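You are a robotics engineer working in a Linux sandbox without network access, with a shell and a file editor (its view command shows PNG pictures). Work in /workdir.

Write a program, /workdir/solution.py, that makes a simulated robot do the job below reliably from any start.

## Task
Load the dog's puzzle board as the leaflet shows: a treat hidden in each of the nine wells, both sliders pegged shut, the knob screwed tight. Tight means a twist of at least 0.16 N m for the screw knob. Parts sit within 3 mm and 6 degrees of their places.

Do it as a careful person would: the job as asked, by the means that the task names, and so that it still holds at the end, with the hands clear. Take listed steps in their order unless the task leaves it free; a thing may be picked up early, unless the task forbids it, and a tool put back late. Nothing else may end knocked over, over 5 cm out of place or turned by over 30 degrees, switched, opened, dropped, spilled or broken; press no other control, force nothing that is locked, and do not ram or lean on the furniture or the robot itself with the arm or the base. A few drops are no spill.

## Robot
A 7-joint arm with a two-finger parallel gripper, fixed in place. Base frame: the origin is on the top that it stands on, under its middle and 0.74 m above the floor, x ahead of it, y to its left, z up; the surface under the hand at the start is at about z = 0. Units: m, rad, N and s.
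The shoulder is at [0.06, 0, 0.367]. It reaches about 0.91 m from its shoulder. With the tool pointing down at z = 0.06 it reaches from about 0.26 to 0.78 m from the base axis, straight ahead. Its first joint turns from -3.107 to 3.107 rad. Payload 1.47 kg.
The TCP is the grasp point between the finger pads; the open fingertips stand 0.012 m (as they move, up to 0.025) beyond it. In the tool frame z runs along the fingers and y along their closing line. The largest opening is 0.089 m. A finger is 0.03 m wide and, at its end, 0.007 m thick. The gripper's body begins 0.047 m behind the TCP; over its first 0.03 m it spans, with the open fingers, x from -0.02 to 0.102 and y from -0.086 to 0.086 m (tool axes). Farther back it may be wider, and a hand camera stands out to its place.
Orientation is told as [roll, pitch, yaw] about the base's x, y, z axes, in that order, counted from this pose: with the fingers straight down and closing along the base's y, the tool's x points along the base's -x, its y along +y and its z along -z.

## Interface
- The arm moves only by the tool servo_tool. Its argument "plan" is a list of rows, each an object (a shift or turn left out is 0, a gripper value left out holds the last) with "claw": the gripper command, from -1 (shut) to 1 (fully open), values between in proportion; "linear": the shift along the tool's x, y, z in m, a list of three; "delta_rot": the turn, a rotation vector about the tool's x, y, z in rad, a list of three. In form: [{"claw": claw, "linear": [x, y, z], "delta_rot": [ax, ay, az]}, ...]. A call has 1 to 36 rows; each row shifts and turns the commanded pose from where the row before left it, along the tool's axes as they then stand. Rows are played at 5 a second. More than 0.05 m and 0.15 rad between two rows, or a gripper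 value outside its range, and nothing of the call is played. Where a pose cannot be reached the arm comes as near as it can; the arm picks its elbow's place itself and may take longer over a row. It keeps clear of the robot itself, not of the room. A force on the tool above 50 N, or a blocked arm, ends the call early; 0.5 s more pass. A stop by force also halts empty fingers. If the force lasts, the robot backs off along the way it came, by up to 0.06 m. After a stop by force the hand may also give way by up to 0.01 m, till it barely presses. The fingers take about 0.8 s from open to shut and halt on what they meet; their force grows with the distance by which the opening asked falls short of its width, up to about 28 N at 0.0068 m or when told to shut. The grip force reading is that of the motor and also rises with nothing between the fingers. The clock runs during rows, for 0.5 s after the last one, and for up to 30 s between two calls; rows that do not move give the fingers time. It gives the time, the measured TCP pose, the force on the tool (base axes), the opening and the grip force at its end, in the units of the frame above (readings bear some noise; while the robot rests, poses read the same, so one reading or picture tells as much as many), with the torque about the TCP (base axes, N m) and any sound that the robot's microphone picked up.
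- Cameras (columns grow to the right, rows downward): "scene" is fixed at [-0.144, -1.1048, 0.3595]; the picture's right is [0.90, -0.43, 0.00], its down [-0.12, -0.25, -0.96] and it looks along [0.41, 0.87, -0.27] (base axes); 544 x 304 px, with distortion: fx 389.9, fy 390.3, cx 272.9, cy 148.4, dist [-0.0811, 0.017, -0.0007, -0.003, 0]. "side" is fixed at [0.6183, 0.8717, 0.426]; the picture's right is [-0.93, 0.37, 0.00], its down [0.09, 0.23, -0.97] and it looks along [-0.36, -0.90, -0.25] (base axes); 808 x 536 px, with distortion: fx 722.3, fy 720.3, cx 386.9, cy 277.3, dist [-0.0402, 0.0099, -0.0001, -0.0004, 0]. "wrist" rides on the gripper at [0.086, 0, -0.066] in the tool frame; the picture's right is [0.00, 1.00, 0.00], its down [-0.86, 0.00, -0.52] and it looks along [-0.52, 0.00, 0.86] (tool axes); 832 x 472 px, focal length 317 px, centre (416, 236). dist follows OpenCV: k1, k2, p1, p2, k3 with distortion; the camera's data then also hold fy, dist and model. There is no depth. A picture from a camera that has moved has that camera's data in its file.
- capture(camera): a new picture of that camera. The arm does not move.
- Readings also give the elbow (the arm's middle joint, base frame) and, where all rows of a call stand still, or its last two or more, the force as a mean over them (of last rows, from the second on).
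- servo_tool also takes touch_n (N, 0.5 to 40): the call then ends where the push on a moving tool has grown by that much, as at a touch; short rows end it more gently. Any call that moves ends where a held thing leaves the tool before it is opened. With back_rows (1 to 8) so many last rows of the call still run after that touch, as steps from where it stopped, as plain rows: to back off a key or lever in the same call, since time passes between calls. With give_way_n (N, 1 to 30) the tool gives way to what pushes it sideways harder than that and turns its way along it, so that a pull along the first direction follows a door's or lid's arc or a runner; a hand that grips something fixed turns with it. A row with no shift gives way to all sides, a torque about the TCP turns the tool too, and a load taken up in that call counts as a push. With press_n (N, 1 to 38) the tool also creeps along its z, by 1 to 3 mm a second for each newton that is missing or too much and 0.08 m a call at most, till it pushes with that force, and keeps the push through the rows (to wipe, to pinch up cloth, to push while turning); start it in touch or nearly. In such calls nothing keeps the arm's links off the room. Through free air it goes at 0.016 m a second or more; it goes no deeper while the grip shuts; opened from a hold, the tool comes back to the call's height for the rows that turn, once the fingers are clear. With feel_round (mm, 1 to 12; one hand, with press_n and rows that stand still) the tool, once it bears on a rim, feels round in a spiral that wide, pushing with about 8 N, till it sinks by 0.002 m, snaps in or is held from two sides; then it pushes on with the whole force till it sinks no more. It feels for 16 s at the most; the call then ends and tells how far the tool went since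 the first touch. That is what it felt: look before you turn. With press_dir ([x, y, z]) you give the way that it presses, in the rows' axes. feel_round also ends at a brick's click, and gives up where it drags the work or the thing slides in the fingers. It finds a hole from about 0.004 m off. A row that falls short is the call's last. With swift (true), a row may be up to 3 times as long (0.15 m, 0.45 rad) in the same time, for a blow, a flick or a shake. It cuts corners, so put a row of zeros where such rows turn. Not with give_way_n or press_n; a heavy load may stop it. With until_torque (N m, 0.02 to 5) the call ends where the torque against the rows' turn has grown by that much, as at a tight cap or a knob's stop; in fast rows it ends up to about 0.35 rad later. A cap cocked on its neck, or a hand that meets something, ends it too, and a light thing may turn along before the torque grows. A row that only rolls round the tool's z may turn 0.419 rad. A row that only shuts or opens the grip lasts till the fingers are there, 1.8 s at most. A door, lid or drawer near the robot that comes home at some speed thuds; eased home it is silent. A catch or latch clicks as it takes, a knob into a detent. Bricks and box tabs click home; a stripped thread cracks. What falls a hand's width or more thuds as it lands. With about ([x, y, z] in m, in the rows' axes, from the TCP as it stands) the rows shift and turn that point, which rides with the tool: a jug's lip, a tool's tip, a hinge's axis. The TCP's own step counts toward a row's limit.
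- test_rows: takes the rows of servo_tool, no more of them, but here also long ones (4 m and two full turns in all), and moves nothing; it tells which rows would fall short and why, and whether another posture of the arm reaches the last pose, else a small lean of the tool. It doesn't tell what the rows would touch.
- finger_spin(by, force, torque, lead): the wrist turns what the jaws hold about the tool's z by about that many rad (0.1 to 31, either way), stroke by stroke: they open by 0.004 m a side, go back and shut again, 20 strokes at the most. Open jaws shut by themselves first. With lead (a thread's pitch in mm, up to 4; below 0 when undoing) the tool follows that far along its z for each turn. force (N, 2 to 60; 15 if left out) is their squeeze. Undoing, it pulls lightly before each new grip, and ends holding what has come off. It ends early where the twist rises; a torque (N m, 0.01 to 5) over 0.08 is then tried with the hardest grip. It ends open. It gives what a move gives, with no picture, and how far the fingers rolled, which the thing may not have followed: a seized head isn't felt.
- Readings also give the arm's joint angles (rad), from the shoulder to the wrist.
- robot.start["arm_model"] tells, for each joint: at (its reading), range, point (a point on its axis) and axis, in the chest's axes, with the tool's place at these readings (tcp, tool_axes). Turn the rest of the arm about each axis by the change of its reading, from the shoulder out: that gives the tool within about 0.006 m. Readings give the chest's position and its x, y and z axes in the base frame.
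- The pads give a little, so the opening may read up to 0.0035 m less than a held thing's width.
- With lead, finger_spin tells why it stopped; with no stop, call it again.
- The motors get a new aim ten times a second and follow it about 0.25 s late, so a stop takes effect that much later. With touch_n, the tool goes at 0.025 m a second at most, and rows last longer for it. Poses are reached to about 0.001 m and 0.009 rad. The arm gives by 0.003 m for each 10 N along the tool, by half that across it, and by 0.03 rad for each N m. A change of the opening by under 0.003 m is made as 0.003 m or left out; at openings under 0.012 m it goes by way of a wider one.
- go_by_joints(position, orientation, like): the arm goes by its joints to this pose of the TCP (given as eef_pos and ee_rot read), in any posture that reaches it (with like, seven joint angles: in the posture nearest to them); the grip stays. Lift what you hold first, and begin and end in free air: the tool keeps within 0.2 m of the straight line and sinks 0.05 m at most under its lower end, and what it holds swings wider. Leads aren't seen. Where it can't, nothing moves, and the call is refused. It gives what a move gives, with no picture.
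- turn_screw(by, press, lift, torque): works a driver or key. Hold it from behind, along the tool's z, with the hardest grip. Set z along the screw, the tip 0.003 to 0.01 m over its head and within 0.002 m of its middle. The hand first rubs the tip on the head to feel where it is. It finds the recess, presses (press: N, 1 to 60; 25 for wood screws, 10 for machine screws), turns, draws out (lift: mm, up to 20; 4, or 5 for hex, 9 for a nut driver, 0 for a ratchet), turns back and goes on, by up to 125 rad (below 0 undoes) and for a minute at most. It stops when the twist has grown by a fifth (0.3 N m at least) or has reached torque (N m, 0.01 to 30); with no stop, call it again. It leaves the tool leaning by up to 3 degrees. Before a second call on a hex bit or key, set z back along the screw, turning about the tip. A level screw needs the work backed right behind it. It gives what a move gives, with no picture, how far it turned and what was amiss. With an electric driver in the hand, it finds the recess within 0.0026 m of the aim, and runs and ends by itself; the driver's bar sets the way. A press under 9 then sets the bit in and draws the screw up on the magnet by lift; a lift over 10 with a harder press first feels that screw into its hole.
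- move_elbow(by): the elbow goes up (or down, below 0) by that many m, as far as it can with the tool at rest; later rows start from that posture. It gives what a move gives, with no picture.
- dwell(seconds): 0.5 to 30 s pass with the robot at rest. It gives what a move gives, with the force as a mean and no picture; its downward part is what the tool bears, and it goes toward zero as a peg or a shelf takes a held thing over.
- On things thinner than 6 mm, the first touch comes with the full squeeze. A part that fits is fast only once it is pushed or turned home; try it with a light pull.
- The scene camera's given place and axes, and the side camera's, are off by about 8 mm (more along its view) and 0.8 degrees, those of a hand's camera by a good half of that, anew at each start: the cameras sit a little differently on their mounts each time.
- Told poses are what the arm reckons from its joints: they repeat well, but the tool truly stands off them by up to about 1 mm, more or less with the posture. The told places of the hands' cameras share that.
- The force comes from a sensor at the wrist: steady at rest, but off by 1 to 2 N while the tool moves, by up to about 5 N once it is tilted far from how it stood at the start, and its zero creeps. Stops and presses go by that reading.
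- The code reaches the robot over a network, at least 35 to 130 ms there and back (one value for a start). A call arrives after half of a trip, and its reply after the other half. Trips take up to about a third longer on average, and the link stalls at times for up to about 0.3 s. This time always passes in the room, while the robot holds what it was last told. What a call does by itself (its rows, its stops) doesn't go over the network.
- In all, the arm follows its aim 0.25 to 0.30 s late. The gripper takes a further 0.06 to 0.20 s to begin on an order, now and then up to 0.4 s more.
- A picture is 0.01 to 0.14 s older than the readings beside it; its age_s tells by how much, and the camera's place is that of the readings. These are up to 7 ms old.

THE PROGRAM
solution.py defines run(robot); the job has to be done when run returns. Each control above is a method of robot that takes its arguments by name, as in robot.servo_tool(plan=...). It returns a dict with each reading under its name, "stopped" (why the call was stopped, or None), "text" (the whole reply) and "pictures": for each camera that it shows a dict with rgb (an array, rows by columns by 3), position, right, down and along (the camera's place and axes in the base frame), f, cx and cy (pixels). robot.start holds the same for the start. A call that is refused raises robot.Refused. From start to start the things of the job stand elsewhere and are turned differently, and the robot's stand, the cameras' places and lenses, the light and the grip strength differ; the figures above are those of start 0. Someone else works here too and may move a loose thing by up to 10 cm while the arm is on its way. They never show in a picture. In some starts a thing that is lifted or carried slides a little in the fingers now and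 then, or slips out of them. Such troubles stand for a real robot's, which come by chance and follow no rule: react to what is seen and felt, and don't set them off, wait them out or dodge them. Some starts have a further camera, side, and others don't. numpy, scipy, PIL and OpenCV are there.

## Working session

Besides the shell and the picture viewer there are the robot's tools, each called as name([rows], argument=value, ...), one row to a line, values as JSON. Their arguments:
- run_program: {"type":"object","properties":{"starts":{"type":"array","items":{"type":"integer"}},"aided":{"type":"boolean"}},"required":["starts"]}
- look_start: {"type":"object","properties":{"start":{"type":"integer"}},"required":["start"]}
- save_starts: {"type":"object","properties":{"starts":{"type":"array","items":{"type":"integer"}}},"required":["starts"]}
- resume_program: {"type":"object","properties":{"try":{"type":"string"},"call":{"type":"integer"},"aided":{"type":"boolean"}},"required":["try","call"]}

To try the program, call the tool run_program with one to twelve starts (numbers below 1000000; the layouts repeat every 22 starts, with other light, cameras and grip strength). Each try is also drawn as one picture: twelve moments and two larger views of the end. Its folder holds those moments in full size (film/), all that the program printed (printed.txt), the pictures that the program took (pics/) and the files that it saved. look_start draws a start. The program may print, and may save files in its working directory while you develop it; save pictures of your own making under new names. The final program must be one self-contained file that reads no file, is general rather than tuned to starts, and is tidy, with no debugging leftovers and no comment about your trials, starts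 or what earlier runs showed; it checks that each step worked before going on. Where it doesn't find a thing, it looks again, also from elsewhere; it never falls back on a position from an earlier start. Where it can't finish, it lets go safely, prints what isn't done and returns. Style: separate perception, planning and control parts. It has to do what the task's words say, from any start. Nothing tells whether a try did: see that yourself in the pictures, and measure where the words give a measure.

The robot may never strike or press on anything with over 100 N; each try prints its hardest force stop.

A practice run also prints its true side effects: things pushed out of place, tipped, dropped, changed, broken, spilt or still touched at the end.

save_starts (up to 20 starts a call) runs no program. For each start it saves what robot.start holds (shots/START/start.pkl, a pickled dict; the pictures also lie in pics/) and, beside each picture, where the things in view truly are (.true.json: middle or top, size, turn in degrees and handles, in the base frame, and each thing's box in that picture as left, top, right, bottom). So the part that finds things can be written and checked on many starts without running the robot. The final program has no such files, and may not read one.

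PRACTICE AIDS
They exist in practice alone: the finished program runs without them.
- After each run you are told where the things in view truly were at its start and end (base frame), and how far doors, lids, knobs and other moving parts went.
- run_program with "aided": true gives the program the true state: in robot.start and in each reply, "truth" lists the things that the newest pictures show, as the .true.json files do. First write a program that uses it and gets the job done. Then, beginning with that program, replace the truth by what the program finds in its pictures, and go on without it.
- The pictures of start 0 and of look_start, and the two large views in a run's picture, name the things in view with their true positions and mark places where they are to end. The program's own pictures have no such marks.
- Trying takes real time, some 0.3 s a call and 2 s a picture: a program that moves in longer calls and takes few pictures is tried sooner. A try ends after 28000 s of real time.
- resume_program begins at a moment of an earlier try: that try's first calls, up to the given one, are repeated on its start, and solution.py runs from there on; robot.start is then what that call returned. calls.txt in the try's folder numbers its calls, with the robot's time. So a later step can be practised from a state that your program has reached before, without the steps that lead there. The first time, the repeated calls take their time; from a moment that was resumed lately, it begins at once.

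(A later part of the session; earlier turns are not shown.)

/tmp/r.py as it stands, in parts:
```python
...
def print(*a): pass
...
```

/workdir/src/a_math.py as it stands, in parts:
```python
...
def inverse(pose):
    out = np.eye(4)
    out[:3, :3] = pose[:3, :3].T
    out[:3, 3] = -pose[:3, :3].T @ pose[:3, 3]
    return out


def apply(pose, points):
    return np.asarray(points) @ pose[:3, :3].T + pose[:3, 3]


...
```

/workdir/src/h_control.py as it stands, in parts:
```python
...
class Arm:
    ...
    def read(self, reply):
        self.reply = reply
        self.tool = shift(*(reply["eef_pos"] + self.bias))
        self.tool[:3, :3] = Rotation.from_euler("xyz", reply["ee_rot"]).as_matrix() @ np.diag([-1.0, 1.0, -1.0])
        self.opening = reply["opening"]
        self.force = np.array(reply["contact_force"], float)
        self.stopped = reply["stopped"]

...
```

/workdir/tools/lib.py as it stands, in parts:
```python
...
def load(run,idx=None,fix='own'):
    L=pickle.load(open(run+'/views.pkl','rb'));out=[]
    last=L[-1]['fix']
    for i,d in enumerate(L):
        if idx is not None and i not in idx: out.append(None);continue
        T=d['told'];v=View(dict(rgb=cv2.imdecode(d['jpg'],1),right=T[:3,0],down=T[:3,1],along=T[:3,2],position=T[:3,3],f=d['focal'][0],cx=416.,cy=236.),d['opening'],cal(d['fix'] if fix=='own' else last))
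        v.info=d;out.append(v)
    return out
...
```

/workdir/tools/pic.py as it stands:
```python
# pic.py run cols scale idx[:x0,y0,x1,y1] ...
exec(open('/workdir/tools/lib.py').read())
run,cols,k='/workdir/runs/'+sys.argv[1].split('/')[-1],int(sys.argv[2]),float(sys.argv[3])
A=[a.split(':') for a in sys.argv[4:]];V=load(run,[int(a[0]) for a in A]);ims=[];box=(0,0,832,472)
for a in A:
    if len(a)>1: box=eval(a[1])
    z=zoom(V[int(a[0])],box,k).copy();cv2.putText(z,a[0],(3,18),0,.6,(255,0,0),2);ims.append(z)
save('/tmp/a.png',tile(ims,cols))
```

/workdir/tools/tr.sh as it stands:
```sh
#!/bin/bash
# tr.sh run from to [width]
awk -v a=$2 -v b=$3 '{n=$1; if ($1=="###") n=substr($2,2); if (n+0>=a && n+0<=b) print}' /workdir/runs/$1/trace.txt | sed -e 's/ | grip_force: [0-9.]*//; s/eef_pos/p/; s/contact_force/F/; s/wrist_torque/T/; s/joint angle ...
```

```bash
cd /workdir && tools/tr.sh 020_start118 220 240 300; cat src/d_board.py
```

```text
220 {'plan': 5} -> p: [0.3263,-0.1163,0.086] | r: [-0.002,-0.293,2.687] | F: [0.7,0.3,0.6] | T: [-0.05,0.07,0.03] | o: 0.0144 | J: [-0.157,0.199,-0.243,2.628,0.11,0.618,-0.049]
221 {'plan': 2} -> p: [0.3089,-0.1702,0.0866] | r: [-0.005,-0.305,2.632] | F: [0.4,0.2,0.8] | T: [-0.03,0.02,0.02] | o: 0.0144 | J: [-0.253,0.232,-0.316,2.578,0.094,0.651,-0.147]
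222 capture {'camera': 'wrist'} -> pic 32 None
### [222 p32]    held treat 0.71 [ 1.835 -0.029  0.554] [ 0.033 -0.033  0.106]
### [222 p32]   aim [ 0.238 -0.168  0.   ] -89.1 swivel 0.09 [-0.253,0.232,-0.316,2.578,0.094,0.651,-0.147]
223 {'plan': 2} -> p: [0.3079,-0.17,0.0729] | r: [0.003,-0.3,2.63] | F: [0.2,0.0,0.7] | T: [-0.02,0.0,0.02] | o: 0.0144 | J: [-0.257,0.278,-0.304,2.583,0.115,0.597,-0.155]
224 {'plan': 4,'touch_n': 4} -> p: [0.3066,-0.1701,0.0669] | r: [0.002,-0.3,2.63] | F: [0.1,0.1,0.4] | T: [-0.02,0.0,0.01] | o: 0.0144 | J: [-0.262,0.298,-0.298,2.583,0.127,0.578,-0.166]
### [224 p32]   down [-0.861 -0.169  0.067] False
225 {'plan': 1,'claw': -0.45} -> p: [0.3066,-0.1701,0.0669] | r: [0.002,-0.3,2.63] | F: [0.2,0.2,0.5] | T: [-0.04,0.02,0.01] | o: 0.0248 | J: [-0.262,0.298,-0.298,2.583,0.127,0.578,-0.166]
226 {'plan': 4} -> p: [0.3065,-0.1709,0.1171] | r: [0.002,-0.299,2.63] | F: [0.3,0.0,0.6] | T: [-0.01,0.0,0.01] | o: 0.0248 | J: [-0.236,0.117,-0.347,2.594,0.023,0.737,-0.094]
227 capture {'camera': 'wrist'} -> pic 33 None
### [227 p33]    well 1.98 0.0
228 go_by_joints {'position': [0.30622449771648164,-0.1702117111883647,0.11683429300866924],'orientation': [0.0028209985764426904,-0.29863353601988485,2.630069625740841],'like': [-0.489214963333681,0.11042564634526837,-0.1,2.5940161401698596,-0.021265889719693055,0.7369738018925751,-0.06019819967973
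### [228 p33] fill ('treat under a cup',0.064)
229 test_rows {'plan': 9} -> every row is in reach
230 {'plan': 5,'claw': -0.33} -> p: [0.2324,-0.004,0.0959] | r: [0.002,-0.295,2.513] | F: [-0.3,0.2,0.7] | T: [-0.04,-0.07,0.01] | o: 0.0295 | J: [-0.169,-0.173,0.056,3.054,0.3,0.539,0.234]
231 {'plan': 4,'claw': -0.33} -> p: [0.1762,0.1257,0.08] | r: [-0.001,-0.298,2.813] | F: [0.3,0.3,0.9] | T: [-0.05,0.0,0.02] | o: 0.0295 | J: [0.284,-0.108,0.482,3.082,0.838,0.429,0.276]
232 go_by_joints REFUSED it found no way there; nothing moved
### [232 p33] Setback: it found no way there; nothing moved.
233 go_by_joints REFUSED it found no way there; nothing moved
### [233 p33] Setback: it found no way there; nothing moved.
### [233 p33] fill ('treat under a cup',0.064)
234 go_by_joints REFUSED it found no way there; nothing moved
### [234 p33] Setback: it found no way there; nothing moved.
235 go_by_joints REFUSED it found no way there; nothing moved
### [235 p33] Setback: it found no way there; nothing moved.
### [235 p33] fill ('treat under a cup',0.064)
236 go_by_joints REFUSED it found no way there; nothing moved
### [236 p33] Setback: it found no way there; nothing moved.
237 go_by_joints REFUSED it found no way there; nothing moved
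### [237 p33] Setback: it found no way there; nothing moved.
### [237 p33] fill ('treat under a cup',0.064)
238 go_by_joints REFUSED it found no way there; nothing moved
### [238 p33] Setback: it found no way there; nothing moved.
239 go_by_joints REFUSED it found no way there; nothing moved
### [239 p33] Setback: it found no way there; nothing moved.
### [239 p33] fill ('treat under a cup',0.064)
240 go_by_joints REFUSED it found no way there; nothing moved
### [240 p33] Setback: it found no way there; nothing moved.


# =============================================================================
# Perception: the board, the camera's mount and the leaflet
# =============================================================================

def board_rims():
    """Points on the board's rims, and for each the level direction from wood into air."""
    points, away = [], []

    def line(a, b, direction):
        count = int(norm(np.subtract(b, a)) / 0.004)
        points.append(np.linspace((*a, BOARD_TOP), (*b, BOARD_TOP), count + 2)[1:-1])
        away.append(np.tile((*direction, 0.0), (count, 1)))

    def rectangle(x, y, half_x, half_y, sign):
        for s in (-1, 1):
            line((x - half_x, y + s * half_y), (x + half_x, y + s * half_y), (0, sign * s))
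            line((x + s * half_x, y - half_y), (x + s * half_x, y + half_y), (sign * s, 0))

    def circle(x, y, radius):
        points.append(ring(radius, BOARD_TOP) + (x, y, 0))
        away.append(-ring(1, 0))

    rectangle(0, 0, *BOARD_HALF, 1)
    for x, y in MIDDLE_WELLS:
        circle(x, y, WELL_RADIUS)
    for x, y in CUP_SEATS:
        circle(x, y, 0.0223)
    for x, y in POCKETS:
        rectangle(x, y, 0.0309, 0.0179, -1)
    for x in CHANNELS:
        line((x - 0.021, CHANNEL_ENDS[0]), (x + 0.021, CHANNEL_ENDS[0]), (0, 1))
        for s in (-1, 1):
            line((x + s * 0.0209, CHANNEL_ENDS[0]), (x + s * 0.0209, 0.0), (-s, 0))
    return np.vstack(points), np.vstack(away)


RIM_POINTS, RIM_AWAY = board_rims()


def board_edges(view, board, reach, hidden=None):
    """Looks for the step from bright wood to something darker near each rim point."""
    world = apply(board, RIM_POINTS)
    pixels = view.project(world)
    tangents = view.project(apply(board, RIM_POINTS + 1e-4 * np.cross(UP, RIM_AWAY))) - pixels
    normals = np.c_[tangents[:, 1], -tangents[:, 0]] / (np.linalg.norm(tangents, axis=1)[:, None] + 1e-12)
    airward = view.project(apply(board, RIM_POINTS + 1e-4 * RIM_AWAY)) - pixels
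    normals *= np.sign((normals * airward).sum(1))[:, None]
    blocked = view.fingers if hidden is None else view.fingers | hidden
    seen = view.inside(pixels, reach + 2) & ~view.lookup(blocked, pixels)
    pixels, normals = pixels[seen], normals[seen]
    offsets = np.arange(-reach - 1.5, reach + 1.6, 0.5)
    red = view.profiles(view.smooth[..., 0], pixels, normals, offsets)
    offset, strength = peak(red[:, :-4] - red[:, 4:], offsets[2:-2])
    good = strength > 9
    return Edges(view, RIM_POINTS[seen][good], (pixels + normals * offset[:, None])[good], normals[good],
                 int(seen.sum()))


def fit_board(view, board, hidden=None, reaches=(8, 4, 2)):
    """The board's pose as one view has it, and the share of its visible rims that agree.

    Height and tilt are fitted too, since they take up the error of the camera's own pose.
    """
    height, tilt = (0.001, 0.003) if view.calibrated else (0.012, 0.02)
    total = np.zeros(6)
    for reach in reaches:
        edges = board_edges(view, board @ motion(total), reach, hidden)
        if len(edges.points) < 40:
            return board, 0.0
        total = robust_fit(lambda x: edges.residuals(board @ motion(x)) / max(1, reach / 2), total, 0.5,
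                           (0.02, 0.02, height, tilt, tilt, 0.2))
    board = board @ motion(total)
    return board, edges.support(board, 1.2) / max(edges.sought, 100)


def calibrate(sightings):
    """The calibration that brings all (view, board pose) pairs to one place and gives the wood its hue.

    Also gives that place and how far each sighting stays off it.
    """
    corners = cuboid((-0.12, 0.12), (-0.08, 0.08), (BOARD_TOP,))
    first = levelled(sightings[-1][1])

    def errors(x):
        place = apply(first @ flat_pose(x[6], x[7], 0, x[8]), corners)
        return np.array([apply(view.told @ motion(x[:6]) @ inverse(view.pose) @ board, corners) - place
                         for view, board in sightings])

    x = robust_fit(lambda x: errors(x).ravel() / 0.001, np.zeros(9), 3.0, (0.006,) * 3 + (0.01,) * 3 + (0.05, 0.05, 0.2), 8)
    wood = np.vstack([view.smooth[view.silhouette([BOARD_SLAB.at(board).corners()]) & is_wood(view) & ~view.fingers]
                      for view, board in sightings])
    colour = np.median(wood[wood[:, 0] >= np.percentile(wood[:, 0], 40)], axis=0)
    calibration = Calibration(motion(x[:6]), WOOD_COLOUR * colour[1] / colour)
    return calibration, first @ flat_pose(x[6], x[7], 0, x[8]), np.linalg.norm(errors(x), axis=-1).mean(1)


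def top_view(view, image, z, cell):
    """An image laid onto a level plane as a map, zero where the camera doesn't see it."""
    xs, ys = np.arange(*WORK_AREA[0], cell), np.arange(*WORK_AREA[1], cell)
    grid = np.stack([*np.meshgrid(xs, ys), np.full((len(ys), len(xs)), z)], -1)
    pixels = view.project(grid)
    seen = view.inside(pixels) & ~view.lookup(view.fingers, pixels)
    return (view.lookup(image, pixels) * seen).astype(np.float32), grid


def is_table(view):
    return view.tinted((190, 235), (0.13, 1))


def is_wood(view):
    return view.tinted((18, 56), (0.22, 0.7), 50)


def guess_boards(view, cell=0.005):
    """Poses where a wooden rectangle of the board's size lies on the blue table, the likeliest first."""
    wood, grid = top_view(view, is_wood(view), BOARD_TOP, cell)
    table, _ = top_view(view, is_table(view), BOARD_TOP, cell)
    known, _ = top_view(view, np.ones(view.shape), BOARD_TOP, cell)
    span = np.arange(-46, 47) * cell
    patch = np.stack([*np.meshgrid(span, span), np.zeros((len(span), len(span)))], -1)
    guesses = []
    for yaw in np.arange(0, np.pi, np.pi / 45):
        outside = (np.abs(apply(turn(z=-yaw), patch))[..., :2] - BOARD_HALF).max(-1)
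        core, border = (outside < 0).astype(np.float32), ((outside > 0) & (outside < 0.03)).astype(np.float32)
        score = (cv2.filter2D(1.5 * wood - 0.5 * known - table, -1, core / core.sum(), borderType=cv2.BORDER_CONSTANT)
                 + cv2.filter2D(table - 1.5 * wood, -1, border / border.sum(), borderType=cv2.BORDER_CONSTANT))
        best = np.unravel_index(score.argmax(), score.shape)
        guesses.append((float(score[best]), flat_pose(*grid[best][:2], 0, yaw)))
    guesses.sort(key=lambda g: -g[0])
    return [pose for score, pose in guesses[:3] if score > 0.45]


def find_board(view, expected=None, hide=lambda board: None):
    """The board's pose from a view of the hand's camera, or None. hide(board) masks what covers it."""
    if expected is not None:
        for reaches in ((6, 3, 2), (20, 12, 6, 3, 2)):
            board, agreement = fit_board(view, expected, hide(expected), reaches)
            if agreement > 0.72:
                return board
    guesses = [pose @ turn(z=flip) for pose in guess_boards(view) for flip in (0, np.pi)]
    guesses = [pose for pose in guesses if expected is None or pose[:3, 0] @ expected[:3, 0] > 0]
    fits = [fit_board(view, pose, hide(pose), (14, 10, 6, 3, 2)) for pose in guesses]
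    board, agreement = max(fits, key=lambda fit: fit[1], default=(None, 0))
    if agreement < 0.72 or expected is None and agreement < fit_board(view, board @ turn(z=np.pi), None, (2,))[1] + 0.1:
        return None
    return board


def is_paper(view):
    pale = (view.sat < 0.24) & ~is_table(view) & (view.val > 0.45 * np.percentile(view.val, 97))
    return cv2.morphologyEx(pale.astype(np.uint8), cv2.MORPH_CLOSE, np.ones((15, 15), np.uint8)) > 0


def find_leaflet(views, board):
    """The pose of the middle of the leaflet's foot, or None. Its face leans back toward its y."""
    across, along = (a.ravel() for a in np.meshgrid(np.linspace(-0.95, 0.95, 9), np.linspace(0.04, 0.96, 6)))
    edge = np.linspace(0.05, 0.95, 9)
    around = np.vstack([np.c_[2 * edge - 1, 0 * edge + z] for z in (-0.04, 1.04)]
                       + [np.c_[0 * edge + x, edge] for x in (-1.05, 1.05)])
    flat = np.vstack([np.c_[across, along], around]) * (LEAFLET_HALF_WIDTH, LEAFLET_LENGTH)
    points = apply(turn(x=-LEAFLET_LEAN), np.c_[flat[:, 0], 0 * flat[:, 0], flat[:, 1]])
    on_face = np.arange(len(points)) < len(across)
    papers = [is_paper(view) for view in views]

    def scores(trials):
        poses = np.array([board @ flat_pose(x, y, 0, yaw) for x, y, yaw in trials])
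        world = points @ poses[:, :3, :3].transpose(0, 2, 1) + poses[:, None, :3, 3]
        total = np.zeros(len(poses))
        for view, paper in zip(views, papers):
            pixels = view.project(world)
            seen, white = view.inside(pixels) & ~view.lookup(view.fingers, pixels), view.lookup(paper, pixels)
            total += (seen * np.where(on_face, np.where(white, 1, -1), np.where(white, -1, 0))).sum(1)
        return total

    best, value = np.array([0.0, 0.24, 0.0]), 0
    for span, counts in (((0.36, 0.18, 0.8), (19, 13, 13)), ((0.05, 0.04, 0.16), (9, 9, 9)), ((0.015, 0.012, 0.04), (7, 7, 7))):
        trials = best + np.array(list(itertools.product(*(np.linspace(-s, s, n) for s, n in zip(span, counts)))))
        total = scores(trials)
        best, value = trials[total >= total.max()].mean(0), total.max()
    return board @ flat_pose(best[0], best[1], 0, best[2]) if value > 0.4 * len(across) else None


def find_table(views, cell=0.01):
    """The outline of the table as far as it was seen, and those points of it that lie on a true edge."""
    maps = [(top_view(v, is_table(v), 0, cell), top_view(v, np.ones(v.shape), 0, cell)[0]) for v in views]
    grid = maps[0][0][1]
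    blue, seen = sum(m[0][0] for m in maps) > 0, sum(m[1] for m in maps) > 0
    solid = cv2.morphologyEx(blue.astype(np.uint8), cv2.MORPH_OPEN, np.ones((5, 5), np.uint8))
    count, labels, stats, _ = cv2.connectedComponentsWithStats(solid)
    if count < 2:
        raise Setback("no table in sight")
    areas = stats[1:, cv2.CC_STAT_AREA]
    table = np.isin(labels, 1 + np.flatnonzero(areas > 0.25 * areas.max()))
    outline = cv2.convexHull(grid[table][:, :2].astype(np.float32))[:, 0].astype(float)
    surrounded = cv2.erode(seen.astype(np.uint8), np.ones((7, 7), np.uint8)) > 0
    border = grid[table & surrounded][:, :2]
    return outline, border[polygon_distance(border, outline) > -cell]


def find_wall(outline, border, board):
    """The wall along the table's edge behind the board as an obstacle, or None if that edge wasn't seen."""
    best, wall = 15, None
    for yaw in yaw_of(board) + np.linspace(-0.6, 0.6, 49):
        back = np.array([-np.sin(yaw), np.cos(yaw)])
        depth = (outline @ back).max()
        count = (border @ back > depth - 0.012).sum()
        if count > best:
            best, wall = count, Prism(flat_pose(*(back * (depth + 0.5)), 0, yaw), 3.0, 0.5, 0.0, 2.0)
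    return wall
```

```bash
cd /workdir && sed -n 100,190p runs/020_start110/log.txt | cut -c1-200; tools/tr.sh 020_start110 285 291 260; python3 tools/pic.py 020_start110 3 1.5 45:200,60,630,400 46 47
```

```text
[298 p48]    seat slider [0.73 0.75 1.   3.78 1.74]
[303 p49]    seat slider [0.69 0.74 0.99 4.4  0.82]
[303 p49] Setback: the slider isn't in its place.
[303 p49] fill ('slider', -0.126)
[306 p50]    seat slider [0.9  0.73 0.99 4.74 0.7 ]
[306 p50]    seat slider [0. 0. 0. 0. 0.]
[316 p53]    stray slider [ 0.268 -0.12   0.037] tilt 96 [0.34 0.41 0.74]
[320 p54]    seat slider [0.92 0.71 1.   3.   2.57]
[320 p54]    seat slider [0.   0.03 0.   0.   0.  ]
[325 p55]    seat slider [0.95 0.73 0.99 4.77 1.16]
[325 p55]    seat slider [0. 0. 0. 0. 0.]
[328 p56]    seat slider [0.81 0.72 0.99 4.57 1.06]
[328 p56]    seat slider [0. 0. 0. 0. 0.]
[332 p57]    seat slider [0.98 0.77 1.   3.68 0.02]
[332 p57]    seat slider [0. 0. 0. 0. 0.]
[335 p58]    seat slider [0.57 0.78 0.99 2.02 2.75]
[335 p58] fill ('slider', 0.126)
[339 p59]   take [ 0.147 -0.467  0.   ] off 0.5 0 swivel/lean 0.09 -0.0 [-1.059, 0.49, -0.305, 2.208, 0.314, 0.485, -0.321]
[342 p59]   gripped 0.016 21.8 [-0.295 -0.369  0.368]
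[346 p60]    held slider 0.92 [-0.18   0.16   0.411] [0.034 0.    0.071]
[346 p60]   aim [ 0.226 -0.237 -0.   ] -94.48 swivel 1.15 [-1.103, 0.237, -0.105, 2.571, 0.068, 0.33, -1.196]
[349 p60]   down [0.742 0.015 0.34 ] False [-1.   0.9  4.1]
[349 p60]   slide 55.1 [-1.   0.9  4.1]
[350 p60]   slide 0.5 [-0.3 -0.5  0.2]
[353 p61]    seat slider [1.   0.75 1.   0.91 0.07]
[353 p61] fill ('peg', -0.126)
[357 p62]   take [ 0.14  -0.615 -0.   ] off 2.0 0 swivel/lean 0.03 -0.15 [-1.321, 0.92, -0.166, 1.295, 0.138, 1.093, -0.096]
[360 p62]   gripped 0.016 21.6 [-0.391 -1.068  0.156]
[366 p63]    held peg 0.84 [-0.447 -0.745  0.244] [ 0.1   -0.069  0.489]
[366 p63]   aim [ 0.226 -0.237  0.   ] -94.43 swivel 0.24 [-0.476, -0.262, -0.103, 3.039, -0.117, 0.508, -0.127]
[369 p63]   down [ 0.823 -0.18   0.192] True [-0.2 -0.9  0.5]
[372 p64]    seat peg [0.8  0.98 0.95 0.37 0.  ]
[372 p64] fill ('peg', 0.126)
[377 p65]   take [ 0.1   -0.546 -0.   ] off 0.7 0 swivel/lean 0.07 -0.0 [-1.33, 0.592, -0.176, 1.922, 0.161, 0.642, -0.178]
[380 p65]   gripped 0.016 22.3 [-0.811 -0.775  0.018]
[381 p65] Setback: the peg slipped out of the fingers.
[381 p65] fill ('peg', 0.126)
[384 p66]    seat peg [0.  0.9 0.  0.  0. ]
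[395 p69]    stray peg [ 0.122 -0.537  0.008] tilt 89 [1.   0.89 1.89]
[395 p69] fill ('peg', 0.126)
[398 p70]   take [ 0.122 -0.537  0.008] off 0.0 0 swivel/lean 1.77 -0.52 [-1.014, 0.665, -0.267, 1.97, -0.646, 0.613, -1.038]
[401 p70]   gripped 0.016 22.2 [-0.391  0.16   0.151]
[417 p71]    held peg 1.0 [ 0.748  0.185 -0.096] [ 0.223 -0.135  0.126]
[419 p71]   set down [ 0.07  -0.561 -0.   ] 0 lean 1.0490000000000002 -0.9770845693327159
[421 p71] fill ('peg', 0.126)
[424 p72]   take [ 0.07  -0.561 -0.   ] off 0.4 0 swivel/lean 0.01 0.0 [-1.471, 0.62, -0.087, 1.861, 0.089, 0.66, -0.066]
[427 p72]   gripped 0.016 21.5 [ 0.306 -0.158  0.355]
[432 p73]    held peg 0.94 [-0.22  -0.149  0.233] [-0.012 -0.066  0.26 ]
[432 p73]   aim [ 0.225 -0.237 -0.   ] -94.43 swivel 0.84 [-1.042, 0.197, -0.122, 2.536, 0.056, 0.405, -0.874]
[434 p73]   down [-0.267 -0.246  0.064] False [-0.1 -0.1  2.3]
[437 p74]    seat peg [0.81 1.   0.99 0.28 0.  ]
[437 p74] fill ('bar', 0.0)
[442 p75]   take [ 0.441  0.023 -0.   ] off 0.4 0 swivel/lean -1.39 -0.15 [0.141, 0.33, -0.096, 2.508, 0.492, 0.377, 0.929]
[445 p75]   gripped 0.0359 22.4 [ 0.649 -0.64   0.099]
[452 p76]    held bar 0.9 [-0.036  0.204  0.172] [0.001 0.009 0.054]
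[452 p76]   aim [ 0.226 -0.237  0.001] -94.42 swivel -0.67 [-0.803, 0.021, -0.201, 2.791, 0.211, 0.459, 0.45]
[454 p76]   down [ 0.335 -0.608 -0.166] False [-0.3 -0.4  1.5]
[457 p77]    seat bar [0.91 1.   1.   1.09 0.02]
[457 p77] fill ('knob', 0.0)
[460 p78]   take [ 0.282 -0.683  0.   ] off 2.1 0 swivel/lean -0.01 0.26 [-1.194, 1.007, -0.082, 1.346, 0.11, 0.531, -0.045]
[463 p78]   gripped 0.0293 21.7 [ 0.434 -0.333 -0.132]
[467 p79]    held knob 0.98 [0.074 0.123 0.504] [-0.02  -0.046 -0.146]
[469 p79]   set down [ 0.19  -0.621 -0.001] 0 lean 0.26200050034819705 -0.7546903337233082
[471 p79] fill ('knob', 0.0)
[474 p80]   take [ 0.19  -0.621 -0.   ] off 0.5 0 swivel/lean -0.0 -0.0 [-1.269, 0.899, -0.122, 1.459, 0.131, 0.796, -0.068]
[477 p80]   gripped 0.0293 22.2 [ 0.002 -0.143  1.112]
[481 p81]    held knob 0.88 [0.051 0.134 0.444] [-0.062 -0.016  0.024]
[481 p81]   aim [ 0.225 -0.237  0.   ] -94.44 swivel 0.89 [-1.079, -0.033, 0.115, 2.906, 0.005, 0.265, -0.887]
[484 p81]   down [0.173 0.214 0.968] True [ 0.2 -0.8  0.1]
[486 p81]   thread [ 0.3  0.1 -0.4] [0.  0.  0.1] stopped in row 7: the force on the tool changed by as much as was aske
[489 p81] tighten
[492 p82]   aim [ 0.226 -0.236  0.001] -94.32 swivel 0.89 [-0.707, -0.042, -0.276, 2.899, -0.054, 0.284, -0.852]
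[499 p82]   stroke [ 0.255  0.006 -0.195] [ 0.155 -0.194 -0.395] 1.566 [ 0.  -0.5  0.6] [0.12, -0.03, 0.02] [-0.415, 0.115, -0.468, 2.878, 0.321, 0.171, 0.447] None
[505 p82]   stroke [ 0.455  0.006 -0.095] [ 0.255 -0.194 -0.295] 1.571 [-2.3 -2.9  2. ] [0.08, 0.06, 0.03] [-0.433, 0.115, -0.449, 2.882, 0.333, 0.164, 0.44] None
[510 p82]   stroke [ 0.655 -0.094 -0.395] [ 0.255 -0.494 -0.495] 1.573 [-1.4 -3.   0.1] [0.12, -0.04, 0.03] [-0.419, 0.117, -0.464, 2.88, 0.323, 0.164, 0.452] None
[515 p82]   stroke [-0.045  0.006  0.005] [-0.145 -0.294 -0.195] 1.569 [-1.7  1.1  7. ] [0.09, 0.04, 0.04] [-0.4, 0.115, -0.482, 2.883, 0.321, 0.162, 0.452] None
[522 p82]   stroke [-0.645  0.106  0.305] [ 0.255  0.806 -0.095] 1.567 [2.2 3.5 1.3] [0.07, 0.08, 0.03] [-0.421, 0.112, -0.464, 2.882, 0.311, 0.169, 0.457] None
[527 p82]   stroke [-0.245  0.106  0.505] [0.055 0.206 0.205] 1.564 [-1.8  0.2  7. ] [0.1, 0.04, 0.04] [-0.401, 0.112, -0.483, 2.883, 0.302, 0.168, 0.463] None
[534 p82]   stroke [ 0.155  0.106 -0.395] [-0.045 -0.294 -0.695] 1.575 [-1.4 -2.4  0.6] [0.04, 0.03, 0.02] [-0.38, 0.12, -0.492, 2.885, 0.333, 0.154, 0.45] None
[540 p82]   stroke [-0.445  0.206  0.105] [0.255 0.306 0.005] 1.565 [ 0.4 -0.2  0.1] [0.05, -0.01, 0.02] [-0.38, 0.115, -0.497, 2.882, 0.325, 0.168, 0.449] None
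[545 p82]   stroke [-0.845  0.006  0.305] [0.055 0.606 0.105] 1.572 [1.6 2.2 1.4] [0.07, 0.0, 0.04] [-0.396, 0.113, -0.482, 2.885, 0.33, 0.162, 0.443] None
[550 p82]   stroke [ 0.255  0.106 -0.395] [ 0.155 -0.094 -0.695] 1.567 [ 0.2 -0.1  0. ] [0.03, -0.02, 0.02] [-0.391, 0.119, -0.485, 2.882, 0.337, 0.162, 0.431] None
[557 p82]   stroke [-0.445  0.206  0.605] [-0.045  0.506  0.305] 1.573 [-1.   1.4  7.5] [0.05, 0.09, 0.03] [-0.384, 0.113, -0.494, 2.882, 0.337, 0.168, 0.442] None
[563 p82]   stroke [ 0.255 -0.194  0.205] [-0.045 -0.494 -0.095] 1.572 [-0.1  0.   0.1] [0.01, 0.01, 0.04] [-0.398, 0.117, -0.48, 2.878, 0.372, 0.171, 0.407] None
[568 p82]   stroke [-0.545 -0.094  0.405] [0.255 0.606 0.105] 1.569 [1.2 3.7 5.3] [0.09, 0.18, 0.03] [-0.379, 0.115, -0.501, 2.88, 0.314, 0.173, 0.452] None
[573 p82]   stroke [0.255 0.106 0.205] [-0.045 -0.194  0.005] 1.571 [0.7 0.1 0.2] [0.03, 0.04, 0.02] [-0.387, 0.115, -0.494, 2.88, 0.323, 0.168, 0.452] None
[578 p82]   stroke [-0.145 -0.094 -0.795] [-0.045  0.006 -0.995] 1.563 [ 0.6 -0.1  0.3] [0.05, 0.04, 0.03] [-0.382, 0.12, -0.49, 2.882, 0.349, 0.161, 0.429] None
[583 p82]   stroke [-0.245  0.206  0.305] [-0.045  0.206  0.005] 1.574 [ 0.5 -0.1  0.2] [0.07, 0.01, 0.01] [-0.384, 0.115, -0.492, 2.882, 0.339, 0.168, 0.443] None
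[588 p82]   stroke [ 0.555 -0.194  0.505] [-0.045 -0.394  0.205] 1.564 [-0.1 -0.2  0.8] [0.02, 0.04, 0.03] [-0.407, 0.113, -0.475, 2.88, 0.342, 0.169, 0.424] None
[593 p82]   stroke [0.155 0.206 0.905] [-0.145 -0.294  0.505] 1.573 [0.4 0.  0.3] [0.01, 0.03, 0.03] [-0.384, 0.112, -0.499, 2.882, 0.316, 0.169, 0.454] None
[598 p82]   stroke [-0.645  0.306 -0.295] [ 0.055  0.706 -0.395] 1.576 [2.4 2.4 1.3] [0.02, 0.03, 0.03] [-0.38, 0.117, -0.494, 2.882, 0.339, 0.166, 0.445] None
285 capture {'camera': 'wrist'} -> pic 45 None
### [285 p45]    held slider 0.96 [-0.275  0.123  0.43 ] [ 0.023 -0.102  0.655]
### [285 p45]   aim [ 0.226 -0.237  0.   ] -94.37 swivel 0.55 [-0.541,-0.227,-0.073,3.115,-0.237,0.394,-0.309]
286 {'plan': 2} -> p: [0.2129,-0.1091,0.0828] | r: [0.0,-0.145,3.056] | F: [-0.3,-0.5,0.1] | T: [0.07,-0.05,-0.01] | o: 0.016 | J: [-0.574,-0.12,-0.059,3.107,-0.29,0.29,-0.264]
287 {'plan': 8,'touch_n': 6} -> p: [0.2129,-0.1083,0.0703] | r: [0.007,-0.148,3.054] | F: [-0.4,-0.8,0.3] | T: [0.1,-0.07,-0.01] | o: 0.016 | J: [-0.623,-0.026,-0.042,3.091,-0.422,0.216,-0.161] | stopped in row 8: touch
### [287 p45]   down [0.41  0.519 0.056] True [-0.4 -0.8  0.3]
### [287 p45]   slide 55.6 [-0.4 -0.8  0.3]
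288 {'plan': 15,'touch_n': 10} -> p: [0.2673,-0.1135,0.071] | r: [0.005,-0.15,3.056] | F: [-0.4,0.8,0.2] | T: [0.15,-0.05,-0.02] | o: 0.016 | J: [-0.545,0.075,0.033,2.934,-0.257,0.276,-0.173]
### [288 p45]   slide 1.0 [-0.4  0.8  0.2]
289 {'plan': 1,'claw': -0.42} -> p: [0.2674,-0.1135,0.0709] | r: [0.005,-0.148,3.056] | F: [-0.3,-0.6,0.1] | T: [0.1,-0.05,0.0] | o: 0.0257 | J: [-0.545,0.075,0.033,2.934,-0.257,0.276,-0.173]
290 {'plan': 4} -> p: [0.2673,-0.1134,0.1212] | r: [0.005,-0.148,3.056] | F: [-0.6,-0.4,0.3] | T: [0.06,-0.08,-0.01] | o: 0.0257 | J: [-0.515,-0.194,0.049,2.953,-0.103,0.522,-0.29]
291 capture {'camera': 'wrist'} -> pic 46 None
### [291 p46]    seat slider [0.95 0.78 1.   3.52 0.21]
```

View /tmp/a.png

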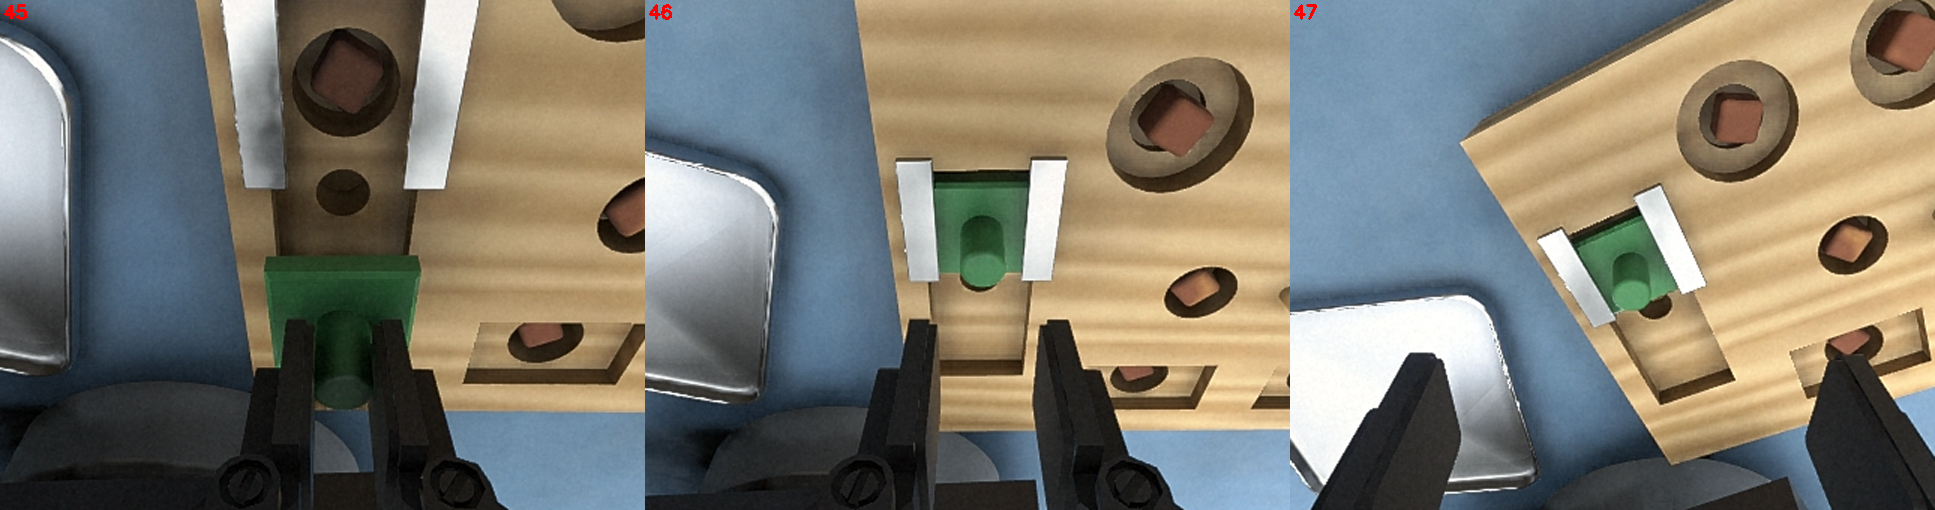

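```bash
cd /workdir && ls start0/pics shots | head -60; python3 - <<'E'
import json
d=json.load(open('/workdir/shots/0/pics/'+sorted(__import__('os').listdir('/workdir/shots/0/pics'))[0])) if 0 else None
import glob
f=sorted(glob.glob('/workdir/shots/0/**/*.true.json',recursive=True))
print(f)
d=json.load(open(f[0]))
print(json.dumps(d)[:2500])
E
ls runs/020_start110
```

```text
shots:
0
1
10
11
12
13
14
15
16
17
18
19
2
20
21
3
4
5
6
7
8
9

start0/pics:
000_scene.json
000_scene.png
000_side.json
000_side.png
000_wrist.json
000_wrist.png
['/workdir/shots/0/pics/000_scene.true.json', '/workdir/shots/0/pics/000_side.true.json', '/workdir/shots/0/pics/000_wrist.true.json']
{"time_s": 0.0, "things": [{"name": "puzzle board", "centre": [0.227, -0.236, 0.031], "size": [0.32, 0.21, 0.062], "yaw": -94.0, "tilt": 0, "foot_top_z": [0.0, 0.062], "box": [200, 146, 319, 209]}, {"name": "liver treat", "centre": [0.207, 0.134, 0.012], "size": [0.016, 0.016, 0.016], "yaw": -124.0, "tilt": 0, "foot_top_z": [0.004, 0.02]}, {"name": "liver treat", "centre": [0.189, 0.092, 0.012], "size": [0.016, 0.016, 0.016], "yaw": -107.0, "tilt": 0, "foot_top_z": [0.004, 0.02]}, {"name": "liver treat", "centre": [0.171, 0.049, 0.012], "size": [0.016, 0.016, 0.016], "yaw": -113.0, "tilt": 0, "foot_top_z": [0.004, 0.02]}, {"name": "liver treat", "centre": [0.25, 0.116, 0.012], "size": [0.016, 0.016, 0.016], "yaw": -119.0, "tilt": 0, "foot_top_z": [0.004, 0.02]}, {"name": "liver treat", "centre": [0.232, 0.074, 0.012], "size": [0.016, 0.016, 0.016], "yaw": -102.0, "tilt": 0, "foot_top_z": [0.004, 0.02], "box": [215, 141, 221, 147]}, {"name": "liver treat", "centre": [0.214, 0.031, 0.012], "size": [0.016, 0.016, 0.016], "yaw": -108.0, "tilt": 0, "foot_top_z": [0.004, 0.02], "box": [214, 145, 219, 150]}, {"name":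 "liver treat", "centre": [0.292, 0.098, 0.012], "size": [0.016, 0.016, 0.016], "yaw": -114.0, "tilt": 0, "foot_top_z": [0.004, 0.02]}, {"name": "liver treat", "centre": [0.274, 0.056, 0.012], "size": [0.016, 0.016, 0.016], "yaw": -120.0, "tilt": 0, "foot_top_z": [0.004, 0.02]}, {"name": "liver treat", "centre": [0.256, 0.013, 0.012], "size": [0.016, 0.016, 0.016], "yaw": -103.0, "tilt": 0, "foot_top_z": [0.004, 0.02]}, {"name": "cover cup", "centre": [0.297, -0.473, 0.024], "size": [0.044, 0.044, 0.048], "yaw": 29.0, "tilt": 0, "foot_top_z": [0.0, 0.048], "box": [315, 190, 337, 216]}, {"name": "cover cup", "centre": [0.399, -0.541, 0.024], "size": [0.044, 0.044, 0.048], "yaw": -9.0, "tilt": 0, "foot_top_z": [0.0, 0.048], "box": [372, 194, 395, 221]}, {"name": "cover cup", "centre": [0.421, -0.634, 0.024], "size": [0.044, 0.044, 0.048], "yaw": 10.0, "tilt": 0, "foot_top_z": [0.0, 0.048], "box": [412, 210, 437, 239]}, {"name": "bone block", "centre": [0.413, -0.417, 0.013], "size": [0.061, 0.035, 0.026], "yaw": -87.0, "tilt": 0, "foot_top_z": [0.0, 0.026], "box": [340, 179, 368, 199]}, {"name": "bone block", "centre": [0.288, -0.566, 0.013], "size": [0.061, 0.035, 0.026], "yaw": -112.0, "tilt": 0, "foot_top_z": [0.0, 0.026], "box": [336, 213, 362, 240]}, {"name": "slider lid", "centre": [0.144, -0.451, 0.016], "size": [0.041, 0.041, 0.031], "yaw": -69.
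calls.txt
film
film.png
log.txt
pics
printed.txt
solution.py
states.pkl
trace.txt
views.pkl
```

View /workdir/runs/020_start110/film.png

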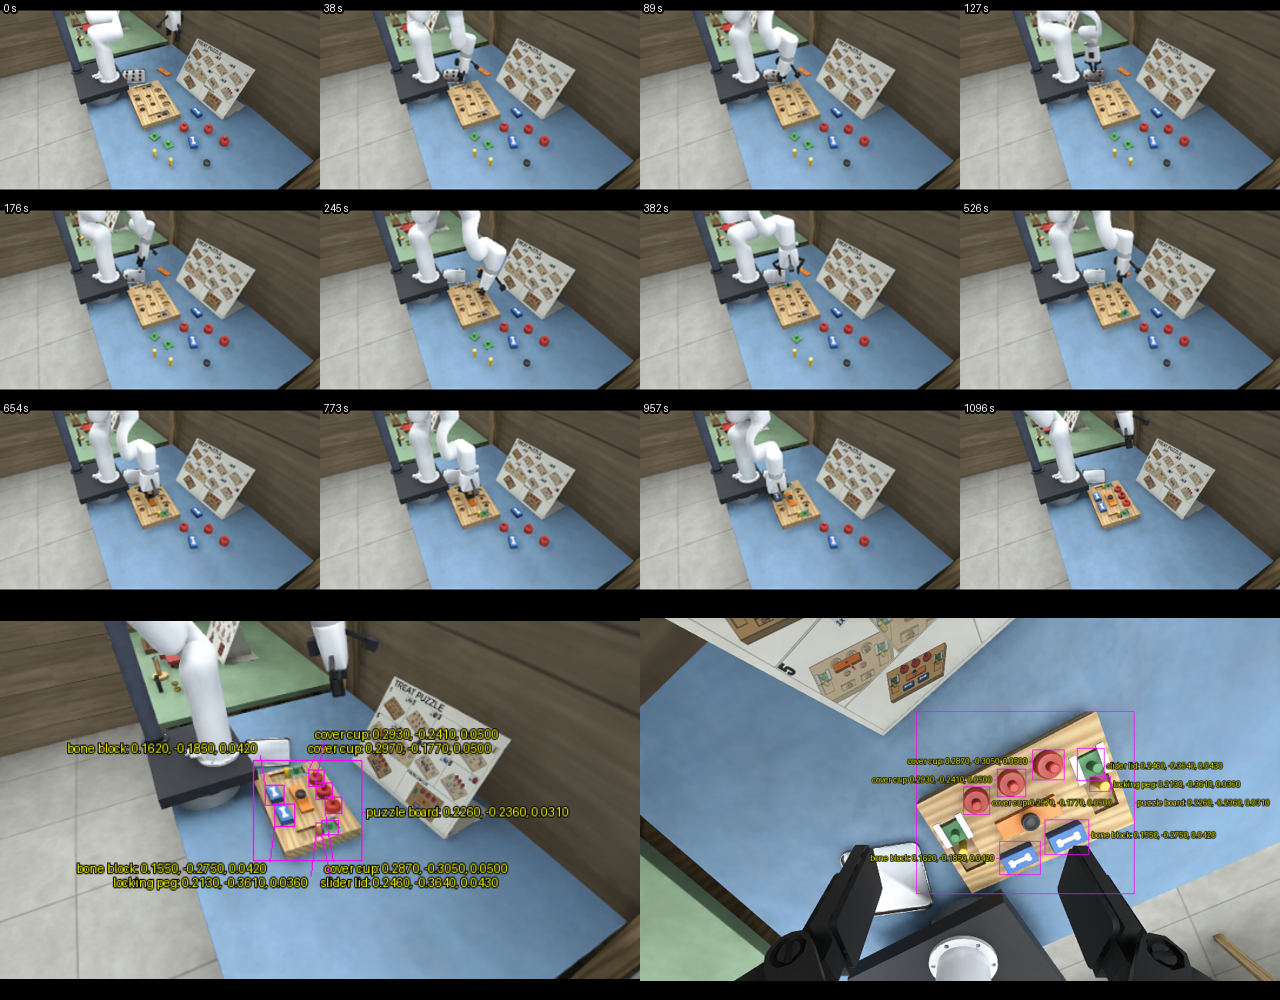

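```bash
cd /workdir && cat > /tmp/s.py <<'E'
exec(open('/workdir/tools/lib.py').read())
# slider positions in the board frame by truth
for r in sorted(glob.glob('runs/0[12][09]_*')):
    L=pickle.load(open(r+'/views.pkl','rb'))
    out=[]
    for d in L:
        T=d['truth']
        if not T: continue
        if isinstance(T,dict): T=T.get('things',T)
        b=[t for t in T if t['name']=='puzzle board']
        if not b or d['board'] is None: continue
        for t in T:
            if 'slider' in t['name'] and t['centre'][2]>0.03:
                p=apply(inverse(d['board']),t['centre'])
                if p[2]<0.045: out.append(tuple((p*1e3).round(0)))
    print(r,Counter(out).most_common(3))
E
python3 /tmp/s.py; cat runs/020_start110/printed.txt | tail -5
```

```text
runs/010_start12 [((np.float64(126.0), np.float64(31.0), np.float64(43.0)), 16), ((np.float64(125.0), np.float64(31.0), np.float64(43.0)), 5), ((np.float64(127.0), np.float64(31.0), np.float64(43.0)), 4)]
runs/010_start5 [((np.float64(126.0), np.float64(30.0), np.float64(43.0)), 11), ((np.float64(125.0), np.float64(29.0), np.float64(43.0)), 9), ((np.float64(125.0), np.float64(30.0), np.float64(43.0)), 6)]
runs/019_start11 [((np.float64(126.0), np.float64(33.0), np.float64(43.0)), 17), ((np.float64(-127.0), np.float64(31.0), np.float64(43.0)), 9), ((np.float64(127.0), np.float64(32.0), np.float64(43.0)), 7)]
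runs/019_start15 [((np.float64(-125.0), np.float64(31.0), np.float64(43.0)), 16), ((np.float64(-125.0), np.float64(32.0), np.float64(43.0)), 10), ((np.float64(-125.0), np.float64(30.0), np.float64(43.0)), 3)]
runs/019_start6 [((np.float64(126.0), np.float64(32.0), np.float64(43.0)), 14), ((np.float64(125.0), np.float64(31.0), np.float64(43.0)), 5), ((np.float64(126.0), np.float64(31.0), np.float64(43.0)), 4)]
runs/020_start110 [((np.float64(126.0), np.float64(30.0), np.float64(43.0)), 28), ((np.float64(126.0), np.float64(31.0), np.float64(43.0)), 11), ((np.float64(125.0), np.float64(31.0), np.float64(43.0)), 3)]
runs/020_start111 [((np.float64(126.0), np.float64(31.0), np.float64(43.0)), 7), ((np.float64(127.0), np.float64(31.0), np.float64(43.0)), 3), ((np.float64(125.0), np.float64(32.0), np.float64(43.0)), 1)]
runs/020_start113 [((np.float64(126.0), np.float64(31.0), np.float64(43.0)), 9), ((np.float64(125.0), np.float64(31.0), np.float64(43.0)), 8), ((np.float64(127.0), np.float64(31.0), np.float64(43.0)), 7)]
runs/020_start115 [((np.float64(126.0), np.float64(30.0), np.float64(43.0)), 18), ((np.float64(127.0), np.float64(29.0), np.float64(43.0)), 6), ((np.float64(126.0), np.float64(29.0), np.float64(43.0)), 5)]
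runs/020_start117 [((np.float64(126.0), np.float64(32.0), np.float64(43.0)), 39), ((np.float64(127.0), np.float64(31.0), np.float64(43.0)), 25), ((np.float64(126.0), np.float64(31.0), np.float64(43.0)), 24)]
runs/020_start118 []
runs/020_start119 [((np.float64(-126.0), np.float64(32.0), np.float64(43.0)), 16), ((np.float64(-127.0), np.float64(31.0), np.float64(43.0)), 14), ((np.float64(-127.0), np.float64(32.0), np.float64(43.0)), 5)]
runs/020_start122 [((np.float64(127.0), np.float64(30.0), np.float64(43.0)), 16), ((np.float64(127.0), np.float64(29.0), np.float64(43.0)), 9), ((np.float64(128.0), np.float64(29.0), np.float64(43.0)), 3)]
runs/020_start124 [((np.float64(-126.0), np.float64(30.0), np.float64(43.0)), 43), ((np.float64(-126.0), np.float64(29.0), np.float64(43.0)), 2), ((np.float64(-127.0), np.float64(30.0), np.float64(43.0)), 1)]
runs/020_start126 [((np.float64(-125.0), np.float64(31.0), np.float64(43.0)), 15), ((np.float64(-126.0), np.float64(32.0), np.float64(43.0)), 11), ((np.float64(-125.0), np.float64(32.0), np.float64(43.0)), 2)]
runs/020_start127 [((np.float64(-127.0), np.float64(30.0), np.float64(43.0)), 23), ((np.float64(-128.0), np.float64(30.0), np.float64(43.0)), 10), ((np.float64(-127.0), np.float64(29.0), np.float64(43.0)), 4)]
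runs/020_start128 [((np.float64(126.0), np.float64(32.0), np.float64(43.0)), 17), ((np.float64(125.0), np.float64(32.0), np.float64(43.0)), 12), ((np.float64(126.0), np.float64(31.0), np.float64(43.0)), 1)]
[259 p39] Setback: the slider slipped out of the fingers.
[303 p49] Setback: the slider isn't in its place.
[381 p65] Setback: the peg slipped out of the fingers.
[755 p104] Not done: slider.
real 1270 cpu 45
```

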